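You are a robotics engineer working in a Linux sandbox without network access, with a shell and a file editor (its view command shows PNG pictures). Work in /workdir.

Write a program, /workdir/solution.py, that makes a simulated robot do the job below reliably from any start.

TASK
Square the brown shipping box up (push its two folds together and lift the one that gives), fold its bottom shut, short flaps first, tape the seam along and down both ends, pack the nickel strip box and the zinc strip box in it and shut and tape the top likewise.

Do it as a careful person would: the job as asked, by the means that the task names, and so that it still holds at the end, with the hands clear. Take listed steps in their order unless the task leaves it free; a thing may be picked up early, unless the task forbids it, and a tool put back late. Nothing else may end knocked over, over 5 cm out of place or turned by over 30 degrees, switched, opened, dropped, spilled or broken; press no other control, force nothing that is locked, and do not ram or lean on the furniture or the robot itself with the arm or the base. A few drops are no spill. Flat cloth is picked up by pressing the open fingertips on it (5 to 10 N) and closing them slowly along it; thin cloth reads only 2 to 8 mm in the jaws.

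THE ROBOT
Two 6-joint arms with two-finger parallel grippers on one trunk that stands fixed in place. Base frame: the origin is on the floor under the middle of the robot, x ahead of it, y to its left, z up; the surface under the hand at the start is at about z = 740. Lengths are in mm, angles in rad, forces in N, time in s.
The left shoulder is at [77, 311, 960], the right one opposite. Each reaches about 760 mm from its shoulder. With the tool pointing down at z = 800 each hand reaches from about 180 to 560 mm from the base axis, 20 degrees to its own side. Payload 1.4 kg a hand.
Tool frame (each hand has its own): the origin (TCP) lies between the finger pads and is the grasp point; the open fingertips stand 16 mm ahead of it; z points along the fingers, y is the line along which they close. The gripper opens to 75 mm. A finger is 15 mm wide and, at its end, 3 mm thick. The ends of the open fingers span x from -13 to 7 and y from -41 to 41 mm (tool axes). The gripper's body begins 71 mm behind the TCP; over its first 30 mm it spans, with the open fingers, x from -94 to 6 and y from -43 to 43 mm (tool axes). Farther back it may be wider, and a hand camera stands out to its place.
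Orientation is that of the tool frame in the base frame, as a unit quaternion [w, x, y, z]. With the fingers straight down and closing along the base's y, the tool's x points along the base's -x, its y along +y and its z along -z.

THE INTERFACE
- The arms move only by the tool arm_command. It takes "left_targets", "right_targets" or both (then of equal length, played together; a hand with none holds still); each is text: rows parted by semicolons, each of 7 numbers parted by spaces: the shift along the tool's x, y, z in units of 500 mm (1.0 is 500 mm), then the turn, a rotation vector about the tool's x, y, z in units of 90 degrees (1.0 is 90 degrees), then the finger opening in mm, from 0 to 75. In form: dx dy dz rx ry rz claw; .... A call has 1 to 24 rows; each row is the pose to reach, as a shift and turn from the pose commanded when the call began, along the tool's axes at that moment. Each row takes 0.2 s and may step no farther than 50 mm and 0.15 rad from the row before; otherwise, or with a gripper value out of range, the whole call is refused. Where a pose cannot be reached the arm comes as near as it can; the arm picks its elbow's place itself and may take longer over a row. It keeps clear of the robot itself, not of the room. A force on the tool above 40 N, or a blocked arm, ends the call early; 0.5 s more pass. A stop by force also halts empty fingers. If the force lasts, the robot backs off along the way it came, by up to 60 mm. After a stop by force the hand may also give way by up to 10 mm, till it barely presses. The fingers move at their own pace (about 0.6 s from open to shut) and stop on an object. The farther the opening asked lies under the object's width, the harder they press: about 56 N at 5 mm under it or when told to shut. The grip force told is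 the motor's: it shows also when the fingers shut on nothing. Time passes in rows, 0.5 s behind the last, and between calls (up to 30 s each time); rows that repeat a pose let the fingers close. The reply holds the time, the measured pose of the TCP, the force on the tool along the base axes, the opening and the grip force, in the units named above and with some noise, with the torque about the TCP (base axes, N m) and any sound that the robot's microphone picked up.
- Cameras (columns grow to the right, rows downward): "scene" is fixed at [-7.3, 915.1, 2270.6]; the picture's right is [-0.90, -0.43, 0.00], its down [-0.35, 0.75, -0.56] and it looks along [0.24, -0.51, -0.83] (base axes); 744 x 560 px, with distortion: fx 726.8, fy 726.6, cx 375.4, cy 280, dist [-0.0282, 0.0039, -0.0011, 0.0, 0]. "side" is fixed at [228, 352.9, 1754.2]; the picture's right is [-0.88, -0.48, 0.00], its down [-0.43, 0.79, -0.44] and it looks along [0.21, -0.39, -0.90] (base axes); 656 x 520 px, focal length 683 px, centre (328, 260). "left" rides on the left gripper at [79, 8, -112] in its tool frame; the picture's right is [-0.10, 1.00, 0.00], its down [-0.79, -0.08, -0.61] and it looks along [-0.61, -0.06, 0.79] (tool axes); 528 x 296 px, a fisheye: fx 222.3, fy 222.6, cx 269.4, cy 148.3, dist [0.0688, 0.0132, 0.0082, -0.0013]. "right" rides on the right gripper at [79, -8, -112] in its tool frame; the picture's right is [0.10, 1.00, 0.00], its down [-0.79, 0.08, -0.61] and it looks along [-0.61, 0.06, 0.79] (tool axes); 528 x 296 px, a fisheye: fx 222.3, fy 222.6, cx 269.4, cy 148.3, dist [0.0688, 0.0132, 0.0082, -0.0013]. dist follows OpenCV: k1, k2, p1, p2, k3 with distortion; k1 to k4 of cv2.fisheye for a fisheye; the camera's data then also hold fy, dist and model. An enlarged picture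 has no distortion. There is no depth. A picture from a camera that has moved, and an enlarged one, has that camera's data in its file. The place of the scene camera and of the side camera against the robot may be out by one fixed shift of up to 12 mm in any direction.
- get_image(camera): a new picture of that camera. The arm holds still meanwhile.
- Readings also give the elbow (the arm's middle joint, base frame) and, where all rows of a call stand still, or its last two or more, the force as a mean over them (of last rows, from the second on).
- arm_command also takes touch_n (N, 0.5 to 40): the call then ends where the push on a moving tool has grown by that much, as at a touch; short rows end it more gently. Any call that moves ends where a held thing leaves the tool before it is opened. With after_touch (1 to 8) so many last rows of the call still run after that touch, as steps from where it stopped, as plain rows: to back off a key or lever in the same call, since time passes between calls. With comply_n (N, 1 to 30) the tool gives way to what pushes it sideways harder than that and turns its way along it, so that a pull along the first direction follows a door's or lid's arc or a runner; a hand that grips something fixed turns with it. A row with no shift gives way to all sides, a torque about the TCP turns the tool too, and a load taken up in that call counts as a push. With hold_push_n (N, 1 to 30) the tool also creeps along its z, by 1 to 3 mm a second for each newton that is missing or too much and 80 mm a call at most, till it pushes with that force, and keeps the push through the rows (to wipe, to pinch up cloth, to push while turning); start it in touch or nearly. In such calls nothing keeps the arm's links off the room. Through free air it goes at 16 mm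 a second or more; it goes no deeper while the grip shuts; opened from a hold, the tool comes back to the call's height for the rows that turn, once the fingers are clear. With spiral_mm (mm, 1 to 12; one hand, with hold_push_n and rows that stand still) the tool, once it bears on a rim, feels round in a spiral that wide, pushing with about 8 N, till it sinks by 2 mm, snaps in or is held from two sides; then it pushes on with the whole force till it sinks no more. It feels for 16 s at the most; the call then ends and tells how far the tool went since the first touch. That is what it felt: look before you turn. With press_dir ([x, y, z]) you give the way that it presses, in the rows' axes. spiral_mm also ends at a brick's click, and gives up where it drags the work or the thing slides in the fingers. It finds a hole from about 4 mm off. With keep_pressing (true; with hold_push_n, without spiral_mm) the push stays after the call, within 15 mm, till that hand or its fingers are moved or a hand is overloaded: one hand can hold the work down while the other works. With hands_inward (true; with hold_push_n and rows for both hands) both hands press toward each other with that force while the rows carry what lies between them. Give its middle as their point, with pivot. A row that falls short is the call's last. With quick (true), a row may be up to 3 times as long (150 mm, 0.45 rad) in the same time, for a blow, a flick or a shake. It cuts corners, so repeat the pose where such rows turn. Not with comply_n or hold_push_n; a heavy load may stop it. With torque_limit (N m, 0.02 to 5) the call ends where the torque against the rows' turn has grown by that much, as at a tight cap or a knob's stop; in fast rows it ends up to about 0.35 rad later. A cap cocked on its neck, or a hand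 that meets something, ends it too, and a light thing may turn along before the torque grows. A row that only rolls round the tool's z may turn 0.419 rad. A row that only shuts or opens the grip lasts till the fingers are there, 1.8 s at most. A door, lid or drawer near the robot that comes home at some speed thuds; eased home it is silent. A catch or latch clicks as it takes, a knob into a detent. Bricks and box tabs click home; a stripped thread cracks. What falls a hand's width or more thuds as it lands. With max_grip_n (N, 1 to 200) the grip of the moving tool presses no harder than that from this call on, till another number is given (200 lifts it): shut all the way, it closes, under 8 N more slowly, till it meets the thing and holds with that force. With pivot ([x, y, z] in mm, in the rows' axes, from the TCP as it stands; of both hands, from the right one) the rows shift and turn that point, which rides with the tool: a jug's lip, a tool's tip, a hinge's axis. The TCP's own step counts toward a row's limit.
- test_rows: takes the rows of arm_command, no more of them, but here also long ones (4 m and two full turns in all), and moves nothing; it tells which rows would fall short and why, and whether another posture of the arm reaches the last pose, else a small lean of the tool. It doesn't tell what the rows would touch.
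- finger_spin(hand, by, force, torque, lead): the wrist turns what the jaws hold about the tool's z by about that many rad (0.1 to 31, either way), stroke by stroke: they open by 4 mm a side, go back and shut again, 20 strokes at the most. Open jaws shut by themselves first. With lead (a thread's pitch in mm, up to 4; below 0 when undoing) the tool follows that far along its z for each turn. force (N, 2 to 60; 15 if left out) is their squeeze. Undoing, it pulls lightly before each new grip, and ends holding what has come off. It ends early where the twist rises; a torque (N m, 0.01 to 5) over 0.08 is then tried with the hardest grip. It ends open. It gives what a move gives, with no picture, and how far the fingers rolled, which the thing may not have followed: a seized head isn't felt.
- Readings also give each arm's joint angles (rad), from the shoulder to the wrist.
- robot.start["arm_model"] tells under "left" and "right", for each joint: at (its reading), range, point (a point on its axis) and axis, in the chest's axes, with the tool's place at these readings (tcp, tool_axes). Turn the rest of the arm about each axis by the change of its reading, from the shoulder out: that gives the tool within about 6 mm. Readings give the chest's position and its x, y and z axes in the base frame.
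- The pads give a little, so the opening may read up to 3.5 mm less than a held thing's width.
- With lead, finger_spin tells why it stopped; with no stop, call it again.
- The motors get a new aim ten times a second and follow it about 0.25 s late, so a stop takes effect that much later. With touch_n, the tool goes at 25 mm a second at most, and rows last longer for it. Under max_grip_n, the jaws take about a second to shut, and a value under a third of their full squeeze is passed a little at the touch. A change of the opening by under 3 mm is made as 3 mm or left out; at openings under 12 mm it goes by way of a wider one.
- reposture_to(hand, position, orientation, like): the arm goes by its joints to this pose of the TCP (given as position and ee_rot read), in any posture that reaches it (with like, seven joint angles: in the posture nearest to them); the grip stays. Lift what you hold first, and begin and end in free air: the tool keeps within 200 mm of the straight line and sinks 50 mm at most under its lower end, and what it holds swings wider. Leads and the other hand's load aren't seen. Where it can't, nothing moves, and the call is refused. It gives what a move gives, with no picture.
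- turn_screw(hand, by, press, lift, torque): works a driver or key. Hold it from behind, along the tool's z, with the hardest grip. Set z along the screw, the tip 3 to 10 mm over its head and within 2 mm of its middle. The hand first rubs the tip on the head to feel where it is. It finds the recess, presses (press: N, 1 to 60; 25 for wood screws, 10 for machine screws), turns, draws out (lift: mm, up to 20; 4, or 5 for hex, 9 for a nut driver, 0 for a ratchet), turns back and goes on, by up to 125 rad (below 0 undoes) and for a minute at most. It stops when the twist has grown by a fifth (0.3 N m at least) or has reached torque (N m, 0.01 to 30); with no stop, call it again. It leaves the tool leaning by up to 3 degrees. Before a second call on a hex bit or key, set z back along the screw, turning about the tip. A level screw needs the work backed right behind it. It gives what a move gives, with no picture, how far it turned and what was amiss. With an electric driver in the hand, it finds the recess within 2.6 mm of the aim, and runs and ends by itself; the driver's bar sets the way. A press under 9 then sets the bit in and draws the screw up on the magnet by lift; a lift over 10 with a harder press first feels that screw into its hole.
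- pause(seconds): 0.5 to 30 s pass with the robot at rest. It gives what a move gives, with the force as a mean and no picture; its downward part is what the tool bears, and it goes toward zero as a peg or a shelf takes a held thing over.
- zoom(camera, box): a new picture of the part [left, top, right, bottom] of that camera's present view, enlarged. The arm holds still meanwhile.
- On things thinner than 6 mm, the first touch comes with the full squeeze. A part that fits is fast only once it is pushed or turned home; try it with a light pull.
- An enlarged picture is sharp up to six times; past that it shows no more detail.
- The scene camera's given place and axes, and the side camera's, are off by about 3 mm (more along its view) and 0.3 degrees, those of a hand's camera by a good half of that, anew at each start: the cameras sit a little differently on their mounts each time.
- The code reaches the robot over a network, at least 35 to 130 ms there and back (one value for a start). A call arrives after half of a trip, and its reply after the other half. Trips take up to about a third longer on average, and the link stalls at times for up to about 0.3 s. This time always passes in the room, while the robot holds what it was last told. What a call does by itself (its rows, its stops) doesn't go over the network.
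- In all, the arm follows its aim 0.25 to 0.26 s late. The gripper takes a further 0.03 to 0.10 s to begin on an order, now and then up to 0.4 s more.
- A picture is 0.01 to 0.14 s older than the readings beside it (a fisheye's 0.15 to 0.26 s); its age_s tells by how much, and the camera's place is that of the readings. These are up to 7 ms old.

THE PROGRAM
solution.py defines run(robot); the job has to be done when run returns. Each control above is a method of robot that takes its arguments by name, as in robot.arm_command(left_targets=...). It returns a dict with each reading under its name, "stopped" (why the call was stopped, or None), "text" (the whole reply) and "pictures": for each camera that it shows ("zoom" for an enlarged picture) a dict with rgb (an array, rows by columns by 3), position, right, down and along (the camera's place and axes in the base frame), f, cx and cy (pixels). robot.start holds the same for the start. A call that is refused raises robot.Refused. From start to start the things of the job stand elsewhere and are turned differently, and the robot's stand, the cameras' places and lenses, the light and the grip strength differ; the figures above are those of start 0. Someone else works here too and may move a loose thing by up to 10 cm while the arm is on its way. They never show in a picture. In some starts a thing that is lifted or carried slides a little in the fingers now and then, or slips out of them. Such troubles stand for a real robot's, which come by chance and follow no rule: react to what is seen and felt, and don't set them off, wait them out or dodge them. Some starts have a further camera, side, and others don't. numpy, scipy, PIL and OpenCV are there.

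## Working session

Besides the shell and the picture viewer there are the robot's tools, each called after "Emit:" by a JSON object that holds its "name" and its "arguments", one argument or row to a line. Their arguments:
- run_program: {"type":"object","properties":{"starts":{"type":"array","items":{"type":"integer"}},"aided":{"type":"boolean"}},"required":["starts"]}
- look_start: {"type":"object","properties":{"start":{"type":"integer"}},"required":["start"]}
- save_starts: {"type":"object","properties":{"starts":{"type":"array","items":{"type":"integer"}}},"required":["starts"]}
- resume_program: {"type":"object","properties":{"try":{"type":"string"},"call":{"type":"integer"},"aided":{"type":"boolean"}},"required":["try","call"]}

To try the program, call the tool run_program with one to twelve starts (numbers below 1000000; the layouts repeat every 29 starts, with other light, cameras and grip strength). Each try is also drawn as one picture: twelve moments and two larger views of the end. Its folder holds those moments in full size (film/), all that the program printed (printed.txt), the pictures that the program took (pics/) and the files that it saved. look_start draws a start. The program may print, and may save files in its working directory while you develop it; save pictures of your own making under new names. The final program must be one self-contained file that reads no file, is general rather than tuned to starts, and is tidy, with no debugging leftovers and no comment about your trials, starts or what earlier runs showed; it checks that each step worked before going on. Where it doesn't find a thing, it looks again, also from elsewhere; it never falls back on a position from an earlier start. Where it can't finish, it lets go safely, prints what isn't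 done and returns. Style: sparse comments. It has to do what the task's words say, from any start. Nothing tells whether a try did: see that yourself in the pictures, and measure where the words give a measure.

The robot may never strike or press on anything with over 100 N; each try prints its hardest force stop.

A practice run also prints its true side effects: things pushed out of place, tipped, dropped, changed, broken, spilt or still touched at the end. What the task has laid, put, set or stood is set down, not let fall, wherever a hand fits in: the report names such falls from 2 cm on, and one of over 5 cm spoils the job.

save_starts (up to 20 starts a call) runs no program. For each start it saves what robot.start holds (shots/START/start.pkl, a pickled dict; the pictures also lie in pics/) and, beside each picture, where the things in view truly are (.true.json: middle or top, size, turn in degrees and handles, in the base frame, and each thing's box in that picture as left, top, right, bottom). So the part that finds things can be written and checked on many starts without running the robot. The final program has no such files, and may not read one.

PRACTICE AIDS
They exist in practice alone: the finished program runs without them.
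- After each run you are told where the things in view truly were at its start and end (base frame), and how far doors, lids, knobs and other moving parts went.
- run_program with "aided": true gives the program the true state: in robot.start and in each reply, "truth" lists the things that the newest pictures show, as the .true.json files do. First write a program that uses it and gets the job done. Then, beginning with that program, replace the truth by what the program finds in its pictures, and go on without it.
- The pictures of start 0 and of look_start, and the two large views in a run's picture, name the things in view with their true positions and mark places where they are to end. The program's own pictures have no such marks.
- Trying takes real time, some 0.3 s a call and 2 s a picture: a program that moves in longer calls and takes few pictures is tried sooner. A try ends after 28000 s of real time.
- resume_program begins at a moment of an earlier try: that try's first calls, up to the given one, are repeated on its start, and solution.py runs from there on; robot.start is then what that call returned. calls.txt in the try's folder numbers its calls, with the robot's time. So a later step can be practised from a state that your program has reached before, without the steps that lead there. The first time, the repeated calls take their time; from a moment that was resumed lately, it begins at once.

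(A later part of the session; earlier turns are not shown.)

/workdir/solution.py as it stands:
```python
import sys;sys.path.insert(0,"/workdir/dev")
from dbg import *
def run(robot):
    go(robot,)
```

View /workdir/view/b.png

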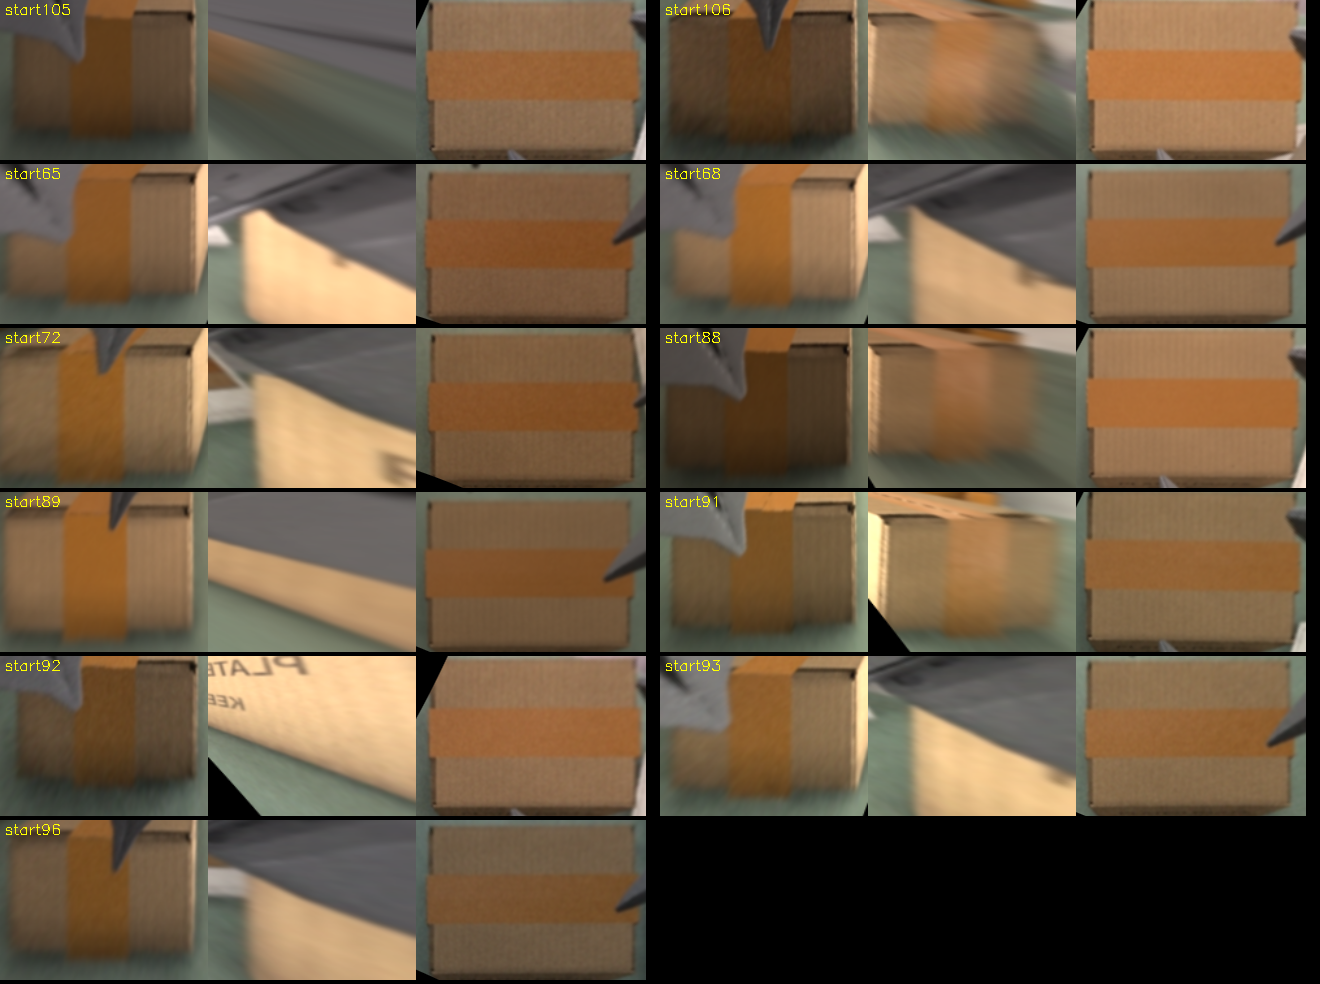

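```bash
cd /workdir; wc -l src/*.py; cat tools/mk.sh tools/sol.sh tools/s.sh tools/f.sh; ls old | tail -5
```

```text
  122 src/a_geo.py
  321 src/b_arm.py
  226 src/c_see.py
   76 src/d_things.py
  217 src/e_look.py
  148 src/f_moves.py
   85 src/g_plan.py
  202 src/h_hand.py
  128 src/i_tape.py
  403 src/j_job.py
 1928 total
#!/bin/bash
cd /workdir; cat src/*.py > dev/prog.py
#!/bin/bash
# writes the dev stub: args of go()
cd /workdir; tools/mk.sh; printf 'import sys;sys.path.insert(0,"/workdir/dev")\nfrom dbg import *\ndef run(robot):\n    go(robot,%s)\n' "$1" > solution.py
#!/bin/bash
# one-paragraph summary per start
cd /workdir; n=${RUN:-$(ls -d runs/*/ | sort -V | tail -1 | sed 's#runs/##; s/_.*//')}
for d in $(ls -d runs/${n}_* | sort -V); do echo -n "== $d: "; grep -E "whole False|STEP|TROUBLE|retry|FAILED|DONE|STOPPED|\*\* .*(stopped|thud|reach)" $d/log.txt | sed -E 's/^([0-9]+) STEP ([a-z_]+) (.).*/\1:\2/; s/ T front.*//; s/the commanded pose is now the measured one//; s/(reach [a-z]+).*: (the arm[^;]*).*/\1 \2/' | grep -v "\*\* .*stopped" | sed -E "s,a move was stopped: stopped in ,,; s,shift_box,sh,; s,fold_short,fs,; s,open_box,open,; s,stand_up,up,; s,turn_over,over," | cut -c1-${W:-110} | head -${N:-45} | tr '\n' '|'; echo; done
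f () 
{ 
    awk -v a=$2 -v b=$3 '{n=$1+0; if(n>0)c=n} c>=a&&c<=b' runs/$1/log.txt | grep -vE "${4:-^CK}" | sed 's/\.0\b//g; s/-0\b/0/g' | cut -c1-${W:-170}
}
f "$@"
ck_h.pkl
ck_i.pkl
ck_j.pkl
ck_k.pkl
ck_l.pkl
```

```bash
cd /workdir; cat src/j_job.py
```

```text
# ---------------------------------------------------------------- the job

SPRUNG = 78, 52  # the angles to which folded short and long flaps spring back


def apart(a, b):
    return norm(a[:2] - b[:2]), abs(wrap(a[2] - b[2], 180))


class Job(Handler):
    def __init__(self, robot):
        super().__init__(robot)
        self.taped, self.patched, self.inside, self.packed = set(), set(), {}, False
        self.aimed, self.tried = None, Counter()

    def meet(self, goals):
        """Brings the hands to where a step on the box begins, and sees that the box is still there."""
        for arm, goal in goals.items():
            self.travel(arm, goal, hold=2)
        self.confirm_box(*self.both)

    def drag(self, x):
        """Slides and turns the flat box to its site under two fingertips."""
        site = self.sites["flat"]
        self.clear_table()
        places = sweep(x[:3], vec(*site[:2], x[2] + np.clip(wrap(site[2] - x[2]), -100, 100)), (0, -70))

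        def way(arm, slant, lean, pitch):
            spot = Rz(slant - (places[0][2] + places[-1][2]) / 2) @ Y * 100 * arm.side + (0, -70, 7)
            return [Goal(from_local(place, spot), Rx(-arm.side * lean) @ Ry(-pitch) @ DOWN, 0, -4 * Z) for place in places]

        def margins(arm, *option):
            return np.r_[self.margins(arm, way(arm, *option)[::3], ("arm", "table", "box")), 35 - abs(option[0]) / 4]

        slants = {slant: {arm: best_of(product([slant], (15, 30), (0, 15, 30)), lambda o: margins(arm, *o)) for arm in self.both}
                  for slant in (0, 20, -20)}
        choice = best_of(slants.values(), lambda options: [margins(arm, *options[arm]) for arm in self.both])
        ways = {arm: way(arm, *choice[arm]) for arm in self.both}
        self.log("drag", list(choice.values()), [margins(arm, *choice[arm]).min() for arm in self.both])
        self.meet({arm: goals[0].but(60 * Z, force=0 * Z) for arm, goals in ways.items()})
        self.expect(lies(places[-1]), lies(places[-1], 15))
        self.move({arm: [goals[0].but(force=0 * Z), goals[0]] for arm, goals in ways.items()}, step=15, hold=2)
        self.move(ways, step=12, hold=2)
        self.firm_up(*self.both)
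        self.log("dragged", *[arm.lag() for arm in self.both], *[arm.goal.force for arm in self.both])
        self.move({arm: [arm.goal.but(force=0 * Z), arm.goal.but(60 * Z, force=0 * Z)] for arm in self.both})

    def open_box(self, x):
        """Pushes the two folds together, lifts the one that gives, and takes the wall past upright to spring back square."""
        left, right = self.both

        def go(a=None, b=None, **options):
            self.move({arm: framed(x, goals) for arm, goals in ((left, a), (right, b)) if goals}, **options)

        def check(most):
            lags = [Rz(-x[2]) @ arm.lag() for arm in self.both]
            self.log("  lags", *lags)
            if lags[0][1] < -most or lags[0][2] > 10 or lags[1][1] > most or lags[1][2] < -most:
                raise Trouble("a fingertip has slipped off its fold")
            if lags[1][1] < -48:
                go(b=[lifter(-225, 70), lifter(-235, 33), lifter(-240, 8), lifter(-255, 8)], step=10)
                raise Trouble("the fold does not give")

        self.sites["flat"], shear = x[:3], x[3]
        self.clear_table()
        start = lifter(-251, 3, 0) if shear < 7 else rising_wall(shear).but(vec(0, -22, -6), force=0 * Z)
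        self.meet({left: framed(x, backstop(50)), right: framed(x, start.but(47 * Z))})
        self.expect(*(lies(x, angle) for angle in (90, FLAT, 18, 40, 65)))
        go(backstop(3, 0, 2), start.but(force=-2 * Z * (shear < 7)), step=15, hold=2)
        if shear < 7:
            floor = to_local(x, right.point(start.at))[2]
            go(b=[lifter(-249, floor + 5, 0), lifter(-216, floor + 4, 0)], step=5)
            fold = to_local(x, right.point(start.at))[1]
            x, shear = np.r_[from_local(x, (fold + 235) * Y)[:2], x[2]], 13
            self.log("fold", floor, fold, to_local(x, left.point(left.goal.at)))
            go(b=lifter(-241, 16, 0))
            self.grip(right, 7)
            go(b=lifter(-237, 5, force=(0, 0, -2)), step=5, hold=2)
            stop = to_local(x, left.goal.p)[1] - 111
            go(backstop(3, 6, 4).but(stop * Y), lifter(-235, 5, force=(0, 8, -2)))
            check(16)
            go(backstop(3, 8, 5).but(stop * Y), lifter(-235, 33, force=(0, 8, 0)), step=5, hold=2)
            check(18)
            go(backstop(3, 24, 5).but(stop * Y), lifter(-235, 33, force=(0, 24, -2.4)), hold=3)
            check(24)
        stop = to_local(x, left.goal.p)[1] - 111
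        for angles in np.array_split(np.linspace(shear, 90, 24)[1:], 5):
            go([backstop(3, max(wall_push(a), 3), 5).but(stop * Y) for a in angles], [rising_wall(a) for a in angles], step=10, hold=0)
            check(45)
        go([backstop(3).but(stop * Y), backstop(38).but(30 * Y), backstop(133).but(130 * Y)])
        go(b=on_fold(90, 4), hold=2)
        go(b=[on_fold(a, 4) if a < 112 else on_fold(a, 0, 132) for a in range(95, 141, 5)], hold=3)
        self.wait(5)
        go(b=[*(on_fold(a) for a in range(135, 109, -5)), on_fold(100, 0, 160), on_fold(90, 0, 190)])

    def trim_square(self, x):
        """Rocks the box by its upper fold until it stands square."""
        goal = 90 + np.clip((90 - x[3]) * 1.2, -25, 25)
        self.meet({self.right: framed(x, on_fold(x[3], 0, 175))})
        self.expect(lies(x, 90), lies(x, x[3]))
        self.move({self.right: framed(x, [on_fold(x[3], 0, 150), on_fold(x[3], 4)])}, step=8, hold=2)
        self.move({self.right: framed(x, [on_fold(a, 4) for a in np.linspace(x[3], goal, 6)])}, step=8, hold=4)
        self.move({self.right: framed(x, [on_fold((goal + 90) / 2, 0, 150), on_fold(90, 0, 190)])}, step=8)

    def stand_up(self, x):
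        arm, site = self.right, self.sites["bottom flaps"]
        self.meet({arm: framed(x, HOOKING[0])})
        self.expect(stands("bottom", site), lies(x, 90))
        self.move({arm: framed(x, HOOKING[1:3])}, step=15)
        self.move({arm: framed(x, HOOKING[3:])}, step=10)
        self.grip(arm, 0)
        self.check_grip(arm, "box")
        *carry, down, away = raising(x[:3], crosswise(site))
        self.move({arm: carry}, step=20)
        self.move({arm: down}, step=5, hold=2)
        self.grip(arm, 40)
        self.move({arm: away})

    def aim_for(self, site, x):
        """The site, moved against the miss of the last try at it."""
        if self.aimed is not None and np.less(apart(x, self.aimed), (15, 5)).all():
            site = site[:3] + np.r_[self.aimed[:2] - x[:2], wrap(self.aimed[2] - x[2], 180)] * 0.6
        self.aimed = site[:3]
        return self.aimed

    def shift_box(self, site, x):
        """Takes the standing box by a long flap and turns it to a site."""
        def way(option):
            arm, side, facing_, turn, pitch = option
            grip = Goal((0, 72 * side, 25), Rz(facing_) @ Ry(-pitch) @ DOWN, 50, at=(0, 0, 0))
            return [framed(place, grip, RIM[self.up]) for place in sweep(x[:3], vec(site[0], site[1], turn))]

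        def margins(option):
            goals = way(option)
            return [self.margins(option[0], goals[::2] + [goals[0].but(70 * Z), goals[-1].but(70 * Z)], MOVABLE),
                    60 - abs(option[3] - x[2]) / 4 - abs(option[4]) / 2]

        site = self.aim_for(site, x)
        nearest = x[2] + wrap(site[2] - x[2], 180)
        turns = {nearest, nearest - 180 * np.sign(nearest - x[2])} if abs(nearest - x[2]) > 60 else {nearest}
        option = best_of(product(self.both, (-1, 1), (0, 180), turns, (0, 15, 30, -12)), margins)
        self.log("shift", option[0].name, option[1:], np.min(margins(option)[0]))
        arm, goals = option[0], way(option)
        self.meet({arm: goals[0].but(70 * Z)})
        self.expect((self.up, np.r_[site[:2], option[3], x[3:]]), (self.up, x))
        self.move({arm: goals[0]}, step=20, hold=2)
        self.grip(arm, 0)
        self.check_grip(arm, "box")
        self.move({arm: [goal.but(10 * Z, gap=0) for goal in goals] + [goals[-1].but(-Z, gap=0)]}, step=15, hold=2)
        self.grip(arm, 40)
        self.move({arm: arm.goal.but(70 * Z)})

    def fold_short(self, x):
        """Bends both short flaps far in, so that they spring back no farther than to nearly shut."""
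        def way(arm, *poses):
            least = flap_angle(x, Rz(frame[2]) @ Y * arm.side) - 10
            goals = [on_short(arm.side, radius, angle, force * (angle > least), *lean) for radius, angle, force, *lean in poses]
            return framed(frame, goals, RIM[self.up])

        def go(*poses, step):
            self.move({arm: way(arm, *poses) for arm in self.both}, step=step)

        frame = crosswise(x)
        self.meet({arm: way(arm, (95, -35, 0))[0] for arm in self.both})
        self.expect(*((self.up, np.r_[x[:5], a, x[6], b]) for a, b in product((SPRUNG[0], 0), repeat=2)))
        go((66, -25, 0), (62, -10, 0), step=15)
        go((60, 0, 0), (60, 15, 2), (60, 30, 3), (60, 45, 3.5), (60, 60, 4), step=8)
        go((56, 75, 4, 30), (56, 90, 4, 30), (52, 105, 5, 22), (52, 123, 5, 22), (52, 140, 5, 22), step=8)
        self.wait(60)
        go(*((52, angle, 0, 25) for angle in (120, 100, 80, 60, 30)), (100, 0, 0, 25), step=15)

    def expect_shut(self, x):
        self.expect(*(stands(self.up, x, SPRUNG[0], angle) for angle in (90, SPRUNG[1], 20)))

    def follow_box(self, frame, angle):
        """The frame of the box after it has slid aside under fingers that hold its long flaps at an angle."""
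        fit = self.fit_box(*stands(self.up, frame, SPRUNG[0], angle), [self.look(who) for who in self.eyes])
        aside = to_local(frame, np.r_[fit.x[:2], 0])[1] * (fit.score > 0.5)
        return np.r_[from_local(frame, aside * Y)[:2], frame[2]], aside

    def fold_long(self, x):
        """Shuts the long flaps; one that is caught on a short flap follows after the other has pressed that down."""
        def way(arm, *poses):
            return framed(frame, [on_long(arm.side, *pose) for pose in poses], height)

        def go(*poses):
            self.move({arm: way(arm, *poses) for arm in self.both}, step=6, hold=3)

        def span():
            return norm(self.left.point() - self.right.point())

        frame, height = lengthwise(x), RIM[self.up]
        angles = {arm: np.clip(flap_angle(x, Rz(frame[2]) @ Y * arm.side), 0, 60) for arm in self.both}
        fresh = min(angles.values()) < 25
        self.meet({arm: way(arm, (95, angles[arm] - 35))[0] for arm in self.both})
        self.expect_shut(x)
        self.move({arm: way(arm, (68, angles[arm] - 25), (64, angles[arm] - 10)) for arm in self.both}, step=15)
        if max(angles.values()) < 25:
            go((62, 0, 0), (62, 15, 5), (62, 22, 7))
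            self.log("long", span())
            if span() > 104:  # both have met the short flaps, which give way slowly
                go((60, 20, 12))
                for i in range(90):
                    if span() < 92:
                        break
                    self.wait(4)
                else:
                    self.expect(stands(self.up, x), stands(self.up, x, SPRUNG[0]))
                    raise Trouble("the short flaps are in the way")
                self.log("waited", i * 4, span())
            go((60, 33, 7))
            frame, aside = self.follow_box(frame, 35)
            self.log("aside", aside, span())
            angles = {arm: 33 + 1.3 * aside * arm.side for arm in self.both}
        order = sorted(self.both, key=angles.get, reverse=True)
        for arms in [order] if angles[order[0]] - angles[order[1]] < 15 else [order[:1], order[1:]]:
            poses = (62, 15, 5), (62, 22, 7), (60, 35, 7), (58, 45, 7), (55, 60, 6), (52, 75, 6), (50, 90, 7 if len(arms) > 1 else 10)
            self.move({arm: way(arm, *(pose for pose in poses if pose[1] > angles[arms[-1]])) for arm in arms}, step=6, hold=3)
        self.wait(30 if fresh else 3)
        frame, aside = self.follow_box(frame, 90)
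        self.log("shut", aside, *[to_local(frame, arm.point(), height) for arm in self.both])
        self.expect_shut(frame)
        if not all(-11 < arm.point()[2] - height < 15 for arm in self.both):
            raise Trouble("the long flaps are not shut")
        self.note_box(*stands(self.up, frame, 90, 90))

    def hold_shut(self):
        """Lays the left fingertip across both long flaps, to free the right hand."""
        left, right = self.both
        x, height = self.places["box"], RIM[self.up]
        self.move({left: framed(x, [on_long(1, 54, 70), on_long(1, 54, 45), holding(-70, 10, 62), holding(-70, -9, 52)], height)}, step=15)
        self.move({left: framed(x, [holding(-70, -9, 30), holding(-70, -9, 10, 4), holding(-70, -9, 0, 9)], height)}, step=8, hold=2)
        self.move({left: left.goal.but(force=-HOLD * Z), right: [right.goal.but(force=0 * Z), framed(x, on_long(-1, 70, 45), height)]}, step=15)
        self.log("held", to_local(x, left.point(), height))
        if left.point()[2] < height - 12:
            raise Trouble("the fingertip has slipped between the flaps")

    def seal(self, x):
        left, right = self.both
        self.fold_long(x)
        self.hold_shut()
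        self.attempt(self.take_gun, self.sites[self.up][3], arms=[right])
        taper = Taper(self)
        try:
            whole = taper.run()
        except Trouble:
            taper.give_up()
            raise
        finally:
            self.expect_shut(self.places["box"])
        self.log("whole", whole)
        if whole or self.up in self.patched:
            self.taped.add(self.up)
        self.patched.add(self.up)
        self.move({left: [left.goal.but(force=0 * Z), left.goal.but(50 * Z, force=0 * Z)]})
        self.put_down(right, self.places["gun"])

    def carry_box(self, x, start, way, state):
        """Takes the box between two fingertips on its long walls, and leads them through places and heights."""
        x, half, bias = lengthwise(x), 73, np.zeros(3)

        def goals(place, z, out=0, squeeze=9):
            return {arm: framed(place, pinching(arm.side, -8, 0, half + out, squeeze), z).but(bias * arm.side) for arm in self.both}

        def span():
            return norm(self.left.point(self.left.goal.at) - self.right.point(self.right.goal.at))

        self.meet(goals(x, start + 110, 45, 0))
        self.expect(state, *self.expected)
        self.move(goals(x, start, 25, 0), step=20)
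        self.move(goals(x, start, 5, 0), step=10)
        self.move(goals(x, start, -5, 0), step=4)
        self.move(goals(x, start, -5), hold=2)
        half = span() / 2
        x = np.r_[x[:2] + np.mean([arm.lag() @ Rz(x[2])[:, 1] for arm in self.both]) * Rz(x[2])[:2, 1], x[2]]
        self.log("pinch", half, x)
        way = np.array([(*x, start), *way])
        for a, b in zip(way, way[1:]):
            for *place, z in np.linspace(a, b, pieces(norm((b - a) * (1, 1, 2, 1)) / 16) + 1)[1:]:
                self.move(goals(place, z), step=8, turn=0.07, hold=0)
                uneven, across = (self.left.lag() - self.right.lag()) / 2 + bias, Rz(place[2])[:, 1]
                bias = np.clip(bias - 0.6 * (uneven - across * (uneven @ across)), -25, 25)
                if span() < 2 * half - 15:
                    raise Trouble("the box has slipped from the fingers")
            self.log("swing", b, span() - 2 * half, bias)
        self.move(goals(place, z, 0, 0), step=5)
        self.move(goals(place, z, 25, 0), step=5)
        self.move(goals(place, z + 130, 50, 0))

    def slide_box(self, site, x):
        """Slides a box that has no upright flap to be taken by."""
        site, height = self.aim_for(site, x), min(RIM[self.up] - 40, 820)
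        turned = x[2] + wrap(site[2] - x[2], 180)
        self.carry_box(x, height, [(*site, height)], (self.up, np.r_[site[:2], turned, x[3:]]))

    def turn_over(self, x):
        """Lifts the box low on its walls, so that it swings over, and sets it down."""
        site, below = self.sites["landing"], 84
        start, radius, over, middle = RIM["bottom"] + 2 - below, np.hypot(110, below), site - (52, 0, 0), (x[0], *site[1:])
        way = [(*middle, start), (*middle, 935), (*over, 935), (*over, TABLE + radius * cos(20))]
        way += [(*(over + radius * (sin(a) - sin(20)) * X), TABLE - 2 + radius * cos(a)) for a in (35, 45, 52.6)]
        self.carry_box(x, start, way, stands("top", site))

    def pack(self, x):
        """Sets the next strip box down across the box's floor."""
        def way(turn):
            goal = framed(place, on_strip(turn, 0, OFF_CENTRE), TABLE + 2 * CARD).but(gap=0)
            return [self.eased(arm, goal.but(lift * Z)) for lift in range(175, 50, -20)] + [goal]

        def margins(goals):
            return [self.margins(arm, goals[::3] + goals[-1:], ("table", *MOVABLE)), 40 + 100 * (goals[0].R[2, 2] ** 2 - 1)]

        arm, x = self.left, lengthwise(x)
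        inside = {**self.inside, **self.contents(x)}
        missing = [name for name in STRIPS if name not in inside]
        self.packed = not missing
        if self.packed:
            return
        name, along = missing[0], -33 if sum(inside.values()) > 0 else 33
        place = np.r_[from_local(x, along * X)[:2], x[2]]
        *goals, goal = best_of(map(way, (90, -90)), margins)
        self.log("pack", name, margins(goals + [goal]), goal.R[:, 0])
        self.find_loose(name)
        if not self.within_reach(name):
            self.stow(name, self.obstacles["box"])
            self.find_loose(name)
        self.take_strip(name, self.places[name], along=OFF_CENTRE)
        self.meet({arm: goals[0]})
        self.check_grip(arm, name)
        self.firm_up(arm)
        self.move({arm: [g.but(force=arm.goal.force) for g in goals]}, step=15)
        self.set_down(arm, goal, gap=60)
        self.inside[name] = along
        self.move({arm: [g.but(gap=60) for g in goals[::-1]]}, step=15)

    def at_site(self, x, name, margins):
        """Whether the work meant for the named site can be done where the box is."""
        site = self.sites[name]
        here = np.r_[x[:2], x[2] if self.up == "side" else site[2] + wrap(x[2] - site[2], 180), site[3:]]
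        self.log("site", name, site, worst(margins(here)), worst(margins(site)))
        self.tried[name] += 1
        return worst(margins(here)) > min(worst(margins(site)) - 4, 14) - 3 * max(self.tried[name] - 2, 0) ** 2 and apart(here, site)[0] < 45

    def next_step(self, x):
        """What is to be done next, going by how the box stands."""
        up = self.up
        if up == "side":
            if x[3] < 25 and not self.at_site(x, "flat", lambda x: self.squaring_margins(np.r_[x, self.sites["bottom flaps"][:2]])):
                return self.drag,
            return (self.open_box if x[3] < 70 else self.trim_square if abs(x[3] - 90) > 2.5 else self.stand_up),
        if up in self.taped and min(x[4], x[6]) > 64:
            return (self.turn_over,) if up == "bottom" else None
        self.taped.discard(up)
        if up == "top" and not self.packed:
            return self.pack,
        step, name, margins, mover = self.seal, up, self.sealing_margins, self.shift_box
        if max(x[4], x[6]) > 25:
            mover = self.slide_box
        elif min(x[5], x[7]) < 55 and self.tried["fold_short", up] < 4:
            step, name, margins = self.fold_short, up + " flaps", self.short_flap_margins
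        if not self.at_site(x, name, partial(margins, end=up)):
            return mover, self.sites[name]
        self.tried[name] = 0
        return step,

    def work(self):
        troubles = 0
        while troubles < 12:
            try:
                x = self.find_box()
                step = self.next_step(x)
                if step is None:
                    return
                key = step[0].__name__, self.up
                self.tried[key] += 1
                if self.tried[key] > (5 if step[0] == self.seal else 10):
                    break
                self.log("STEP", step[0].__name__, self.up)
                step[0](*step[1:], x)
            except Trouble as trouble:
                troubles += 1
                self.log("TROUBLE", trouble)
                self.attempt(self.recover)
        raise Trouble("a step keeps failing")

    def unfinished(self):
        steps = {"squaring the box up": self.up != "side", "shutting and taping the bottom": "bottom" in self.taped,
                 "packing the strip boxes": self.packed, "shutting and taping the top": "top" in self.taped}
        return [step for step, done in steps.items() if not done] or ["putting the gun back"]


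def run(robot):
    job = Job(robot)
    try:
        job.attempt(job.survey)
        job.plan_sites()
        job.work()
        job.attempt(job.return_gun)
        job.park()
        print("The box is packed and taped.")
    except (Trouble, robot.Refused) as trouble:
        print("Not done: %s (%s)." % (", ".join(job.unfinished()), trouble))
        job.let_go()
```

```bash
cd /workdir; cat src/e_look.py src/d_things.py
```

```text
# ---------------------------------------------------------------- looking about

CAMERA = vec(79, 0, -112)
# Camera places and picture headings that between them show each joint's offset.
SURVEY = {"right": [((220, -300, 1080), 90), ((380, -100, 1080), 90), ((150, -200, 1160), 90),
                    ((150, -200, 1080), 270), ((300, -200, 1080), 270), ((380, -200, 1080), 300)],
          "left": [((300, 200, 1020), 60), ((380, 100, 1080), 60), ((220, 0, 1080), 60),
                   ((220, -100, 1080), 210), ((300, -100, 1080), 240), ((300, 100, 1080), 240)]}
STRIPS = ("nickel", "zinc")
LOOSE = {"gun": (GUN_RED, GUN, "red", 360), "nickel": (STRIP, STRIP, "nickel", 180), "zinc": (STRIP, STRIP, "zinc", 180)}


def viewpoint(place, target, up=180, gap=None):
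    """The goal that puts the hand's camera at a place, with the target clear of the fingers."""
    return Goal(place, aim(vec(*target) - place, vec(cos(up), sin(up), 0)) @ Ry(24), gap, at=CAMERA)


class Watcher(Arms):
    def __init__(self, robot):
        super().__init__(robot)
        self.eyes = {arm: Eye(arm.name, arm) for arm in self.both}
        self.eyes["scene"] = Eye("scene")
        self.places, self.up = {}, "side"
        self.obstacles["leaflet"] = [block((820, 0, 880), (270, 900, 140))]
        self.obstacles["box"] = [block((400, 0, TABLE), (900, 900, 80))]

    def look(self, who, hiding=None):
        eye = self.eyes[who]
        return View(eye, self.call("get_image", camera=eye.name)["pictures"][eye.name], hiding or self.both)

    def look_near(self, arm, hiding=None):
        """A view from the hand for measuring things against the hand itself."""
        view = self.look(arm, hiding)
        view.play, view.mount = 0 * view.play, view.eye.mount
        return view

    def look_from(self, arm, goal):
        self.travel(arm, goal, hold=2)
        return self.look(arm)

    def calibrate(self):
        """Learns the arms' and cameras' errors from many views of the flat carton; returns the views."""
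        self.park()
        views = [self.look(who) for who in self.eyes]
        x = search(lying(), views, "card", range(-90, 90, 6))
        target = box_shape("side", x)[:, 0].mean(0)
        views = []
        for arm in self.both:
            goals = [viewpoint(place, target, up) for place, up in SURVEY[arm.name]]
            views += [self.look_from(arm, goal) for goal in goals if arm.solve(goal)[1] > 0]
            views.append(self.look_from(arm, viewpoint((240, 330 * arm.side - 120, 1120), (430, 310 * arm.side - 140, TABLE))))
            self.park(arm)
        views.append(self.look("scene"))
        fit = Fit(partial(box_shape, "side"), x, (30, 30, 8), views, "card", calibrate=True)
        self.log("calibration", fit.x, fit.score, fit.play.max())
        if fit.score < 0.7 or fit.play.max() > 4.5 or any(good < 0.35 * shown for good, shown in fit.counts if shown > 80):
            raise Trouble("the views of the flat box do not agree")
        inside = corners(fit.blocks * vec(1, 0.8, 0.8, 0.8)[:, None])
        for eye, error in fit.errors.items():
            eye.error, samples = error, []
            for view in (view for view in views if view.eye is eye):
                view.settle(error)
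                pixels = view.project(inside)[None]
                samples.append(sample(view.chroma, pixels)[sample(view.depth("card"), pixels) > 0])
            if sum(map(len, samples)) > 20:
                eye.cast = np.median(np.vstack(samples), axis=0) - CARD_CHROMA
        for arm in self.both:
            arm.resync()
        self.places["box"] = facing(fit.x, views)
        return views

    def survey(self):
        views = self.calibrate()
        self.bounds, self.leaflet = find_table(views, self.places["box"])
        self.obstacles["leaflet"] = on_table(LEAFLET, self.leaflet)
        self.expect(lies(self.places["box"]))
        self.obstacles["box"] = box_shape(*self.expected[0])
        for name in LOOSE:
            self.note(name, self.fit_loose(name, views).x)

    def note(self, name, x):
        self.places[name] = x
        self.obstacles[name] = on_table(LOOSE[name][1], x)

    def gaze(self, arm, target, offsets):
        """A view of the target from the best of some offsets; their y is towards the arm's side."""
        goals = [viewpoint(target + vec(x, y * arm.side, z), target, 180 - turn * arm.side)
                 for x, y, z in offsets for turn in (0, 30, 60, -30)]
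        return self.look_from(arm, best_of(goals, lambda goal: np.minimum(self.margins(arm, [goal]), 35)))

    def fit_loose(self, name, views, x=None):
        shape, _, colour, period = LOOSE[name]
        if x is None:
            x = search(shape, views, colour, range(0, period, 6), (450, self.bounds[:, 1].mean()), 450)
        fit = Fit(lambda x: on_table(shape, x), x, (10, 10, 8), views, colour, reaches=(12, 8, 6, 4, 3, 3), spacing=5)
        fit.good = any(good > max(25, 0.55 * shown) for good, shown in (fit.counts[0], np.sum(fit.counts, axis=0)))
        self.log(name, fit.x, fit.score, fit.matched)
        return fit

    def find_loose(self, name):
        """Looks at the gun or a strip box from above; if it isn't there, looks for it from farther off."""
        arm = self.right if name == "gun" else self.left
        for height in (260, 380, 330):
            x = self.places[name]
            offsets = [(dx, dy, height) for dx in (-70, -140, 0, -210) for dy in (0, 80)]
            views = [self.gaze(arm, vec(x[0], x[1], TABLE + 25), offsets), self.look("scene")]
            fit = self.fit_loose(name, views, x)
            if not fit.good:
                fit = self.fit_loose(name, views)
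            self.note(name, fit.x)
            if fit.good and norm(fit.x[:2] - x[:2]) < 60:
                return fit.x
        raise Trouble("the %s was not found" % name)

    def expect(self, *states):
        """Names the states in which the box may be found next, the likeliest first."""
        self.expected = states

    def note_box(self, up, x):
        self.up, self.places["box"], self.obstacles["box"] = up, x, box_shape(up, x)

    def fit_box(self, up, x, views):
        spread = (15, 15, 6, 0.3 if x[3] < 4 else 8) if up == "side" else (15, 15, 6, 3, 8, 8, 8, 8)
        fit = Fit(partial(box_shape, up), x, spread, views, "card")
        fit.up = up
        self.log("box", up, fit.x, fit.score, fit.matched)
        return fit

    def find_box(self):
        """Looks at the box from both sides; if it isn't as expected, searches and looks again from higher up."""
        def best(fits):
            return max(fits, key=lambda fit: fit.score - (fit.matched < 60))

        def likeliest(fits):
            return fits[0] if fits[0].score > best(fits).score - 0.04 and fits[0].matched >= 60 else best(fits)

        def searched(up, x):
            blocks = placed(box_shape(up, np.r_[0, 0, 0, x[3:]]), np.eye(3), -TABLE * Z)
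            found = search(blocks, views, "card", x[2] + np.arange(-72, 73, 6), x[:2], 200)
            return best(self.fit_box(up, np.r_[found[:2], turn, x[3:]], views) for turn in (found[2], x[2], x[2] - 25, x[2] + 25))

        up, x = self.expected[0]
        shut = up != "side" and x[4] > 45  # the angle of shut flaps shows best from low down
        for height, aside, least in ((RIM[up] + 105, 250, 0.68) if shut else (1120, 190, 0.68), (1170, 190, 0.58)):
            self.obstacles["box"] = np.vstack([box_shape(*state) for state in self.expected])
            target = corners(box_shape(*self.expected[0])).mean(0)
            offsets = [(dx, aside + dy, height - target[2]) for dx in (-130, -190, -70) for dy in (0, 60)]
            views = [self.gaze(arm, target, offsets) for arm in self.both]
            self.park()
            views.append(self.look("scene"))
            fits = [self.fit_box(*state, views) for state in self.expected]
            if best(fits).score < 0.75:
                fits = [best([fit, searched(*state)]) for fit, state in zip(fits, self.expected)]
            fit = likeliest(fits)
            if fit.score > least and fit.matched >= 60:
                self.note_box(fit.up, fit.x)
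                self.expect((fit.up, fit.x))
                return fit.x
            states = [(up, np.r_[f.x[:3], x[3:]]) for f, (up, x) in zip(fits, self.expected)]
            self.expect(states.pop(fits.index(fit)), *states)
        raise Trouble("the box was not found as it should be")

    def refit_box(self, views, spread, reaches):
        x = self.places["box"]
        fit = Fit(lambda place: box_shape(self.up, np.r_[place, x[3:]]), x[:3], spread, views, "card", reaches=reaches)
        fit.x = np.r_[fit.x, x[3:]]
        return fit

    def confirm_box(self, *arms):
        """A last look before touching the box, to see that it is still where it was."""
        x = self.places["box"]
        fit = self.refit_box([self.look(who) for who in (*arms, "scene")], (4, 4, 2), (10, 6, 4, 3))
        self.log("confirm", (fit.x - x)[:3], fit.score, fit.counts)
        if fit.score < 0.45 or norm(fit.x[:2] - x[:2]) > 9:
            raise Trouble("the box has been moved")

    def watch_box(self):
        """Sees from the fixed camera whether the box has been dragged."""
        view = self.look("scene")
        view.play = 0 * view.play
        fit = self.refit_box([view], (5, 5, 1.2), (8, 6, 4, 3, 3))
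        if fit.score > 0.45 and fit.matched > 30:
            self.places["box"] = fit.x

    def contents(self, x):
        """The strip boxes that are seen in the open box, each with its place along it."""
        view = self.gaze(self.left, vec(*x[:2], TABLE + 40), [(dx, dy, 290) for dx in (0, -40) for dy in (0, 30)])
        found = {}
        for name in STRIPS:
            points = (GRID[plan_view([view], name, TABLE + 40) > 0] - x[:2]) @ Rz(x[2])[:2, :2]
            points = points[(np.abs(points) < (LONG / 2, SHORT / 2)).all(1)]
            self.log("contents", name, len(points))
            if len(points) > 10:
                found[name] = points[:, 0].mean()
        return found

    def log(self, *a):
        pass

    probe = trace = log


def facing(x, views):
    """The flat carton's place or its half turn, whichever has a dark slot between the upper flaps."""
    def slot(x):
        points = np.array([(along * k, across - 40, 9) for across in range(-12, 13, 2) for along in range(60, 110, 5) for k in (-1, 1)])
        points = points @ Rz(x[2]).T + (*x[:2], TABLE)
        total = 0
        for view in views:
            light = sample(np.where(view.clear, np.log(view.light), np.nan), view.project(points)[None]).reshape(13, -1)
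            total += np.nansum(np.minimum(light[0], light[-1]) - light[4:9].min(0))
        return total

    x = max(x, vec(*(x[:2] - 140 * Rz(x[2])[:2, 1]), x[2] + 180), key=slot)
    return vec(*x[:2], wrap(x[2]))


# ---------------------------------------------------------------- the things

LONG, SHORT, CARD, FLAP = 200.0, 140.0, 3.5, 70.4
HINGE = (46.0, 42.0)  # of the long and short flaps, from the middle of the walls
FLAP_WIDTH = (195.0, 132.0)
FLAT = 2.3  # the shear of the flat box


def carton(shear=90, upper=(0, 0, 0, 0), lower=(0, 0, 0, 0)):
    """Walls and flaps about the middle of the box, x along the long walls; sides in the order -y, +x, +y, -x."""
    edges = [LONG * X, SHORT * vec(cos(shear), sin(shear), 0)]
    blocks = []
    for i in range(4):
        sign, kind = 1 if i < 2 else -1, i % 2
        along = unit(edges[kind]) * sign
        out = cross(along, Z)
        middle = edges[1 - kind] * (sign if kind else -sign) / 2 + out * CARD / 2
        blocks.append([middle, edges[kind] / 2 + along, out * CARD / 2, Z * HINGE[kind]])
        for end, angle in ((1, upper[i]), (-1, lower[i])):
            tip = Z * end * cos(angle) - out * sin(angle)
            blocks.append([middle + Z * end * HINGE[kind] + tip * FLAP / 2, along * FLAP_WIDTH[kind] / 2,
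                           cross(along, tip) * CARD / 2, tip * FLAP / 2])
    return np.array(blocks)


def lying(shear=FLAT):
    """The box on a long wall, its bottom towards -x; the origin is under the middle of that wall."""
    blocks = carton(shear)
    blocks[:, 0] += vec(cos(shear), sin(shear), 0) * SHORT / 2 + Y * CARD
    return blocks @ np.c_[-Y, Z, -X].T


def on_table(blocks, x):
    return placed(blocks, Rz(x[2]), vec(x[0], x[1], TABLE))


RISE = {"bottom": HINGE[0] + FLAP, "top": HINGE[0] + 1}
RIM = {end: TABLE + rise + HINGE[0] for end, rise in RISE.items()}


def box_shape(up, x):
    """The box with its "side", "bottom" or "top" up. x: place, turn, shear and the four upper flaps' angles."""
    if up == "side":
        return on_table(lying(*x[3:]), x)
    return on_table(placed(carton(x[3], x[4:], [90 * (up == "top")] * 4), np.eye(3), Z * RISE[up]), x)


def lies(x, shear=FLAT):
    return "side", np.r_[x[:3], shear]


def stands(up, x, short=0, long=0):
    return up, np.r_[x[:3], 90, long, short, long, short]


def flap_angle(x, direction):
    """How far the standing box's upper flap on that side is folded in."""
    return x[4 + round((heading(direction) - x[2]) / 90 + 1) % 4]


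def disc(centre, radius, half, count=6):
    return [block(centre, (radius * cos(90 / count), radius * sin(90 / count), half), Rz(180 * i / count)) for i in range(count)]


STRIP = np.array([block((0, 0, 18), (50, 26, 18))])
# The gun as it lies, x towards its head: its red handle and hub, its handle and roll from close by, and all of it.
HANDLE = block((-88, -16.5, 29), (64, 10, 15))
GUN_RED = np.array([HANDLE, *disc((36, 9.5, 54.5), 36, 1)])
GUN_NEAR = np.array([block((-89, -16.5, 29), vec(64, 10.5, 15) - 3.5 * np.roll(cut, i)) for cut in ((0, 1, 1), (1, 0.3, 0.3))
                     for i in range(3)] + disc((37, 9, 29), 54, 24, 12))
GUN = np.array([HANDLE, *disc((37, 9, 29), 54, 29)[::2], block((105, -42, 29), (50, 21, 29))])
ROLLER = vec(141.5, -50.5, 29)
# The leaflet's sloping face and what is behind it, from the middle of its foot.
LEAFLET = np.array([block(Ry(20) @ vec(40, 0, 141), (40, 212, 141), Ry(20))])
```

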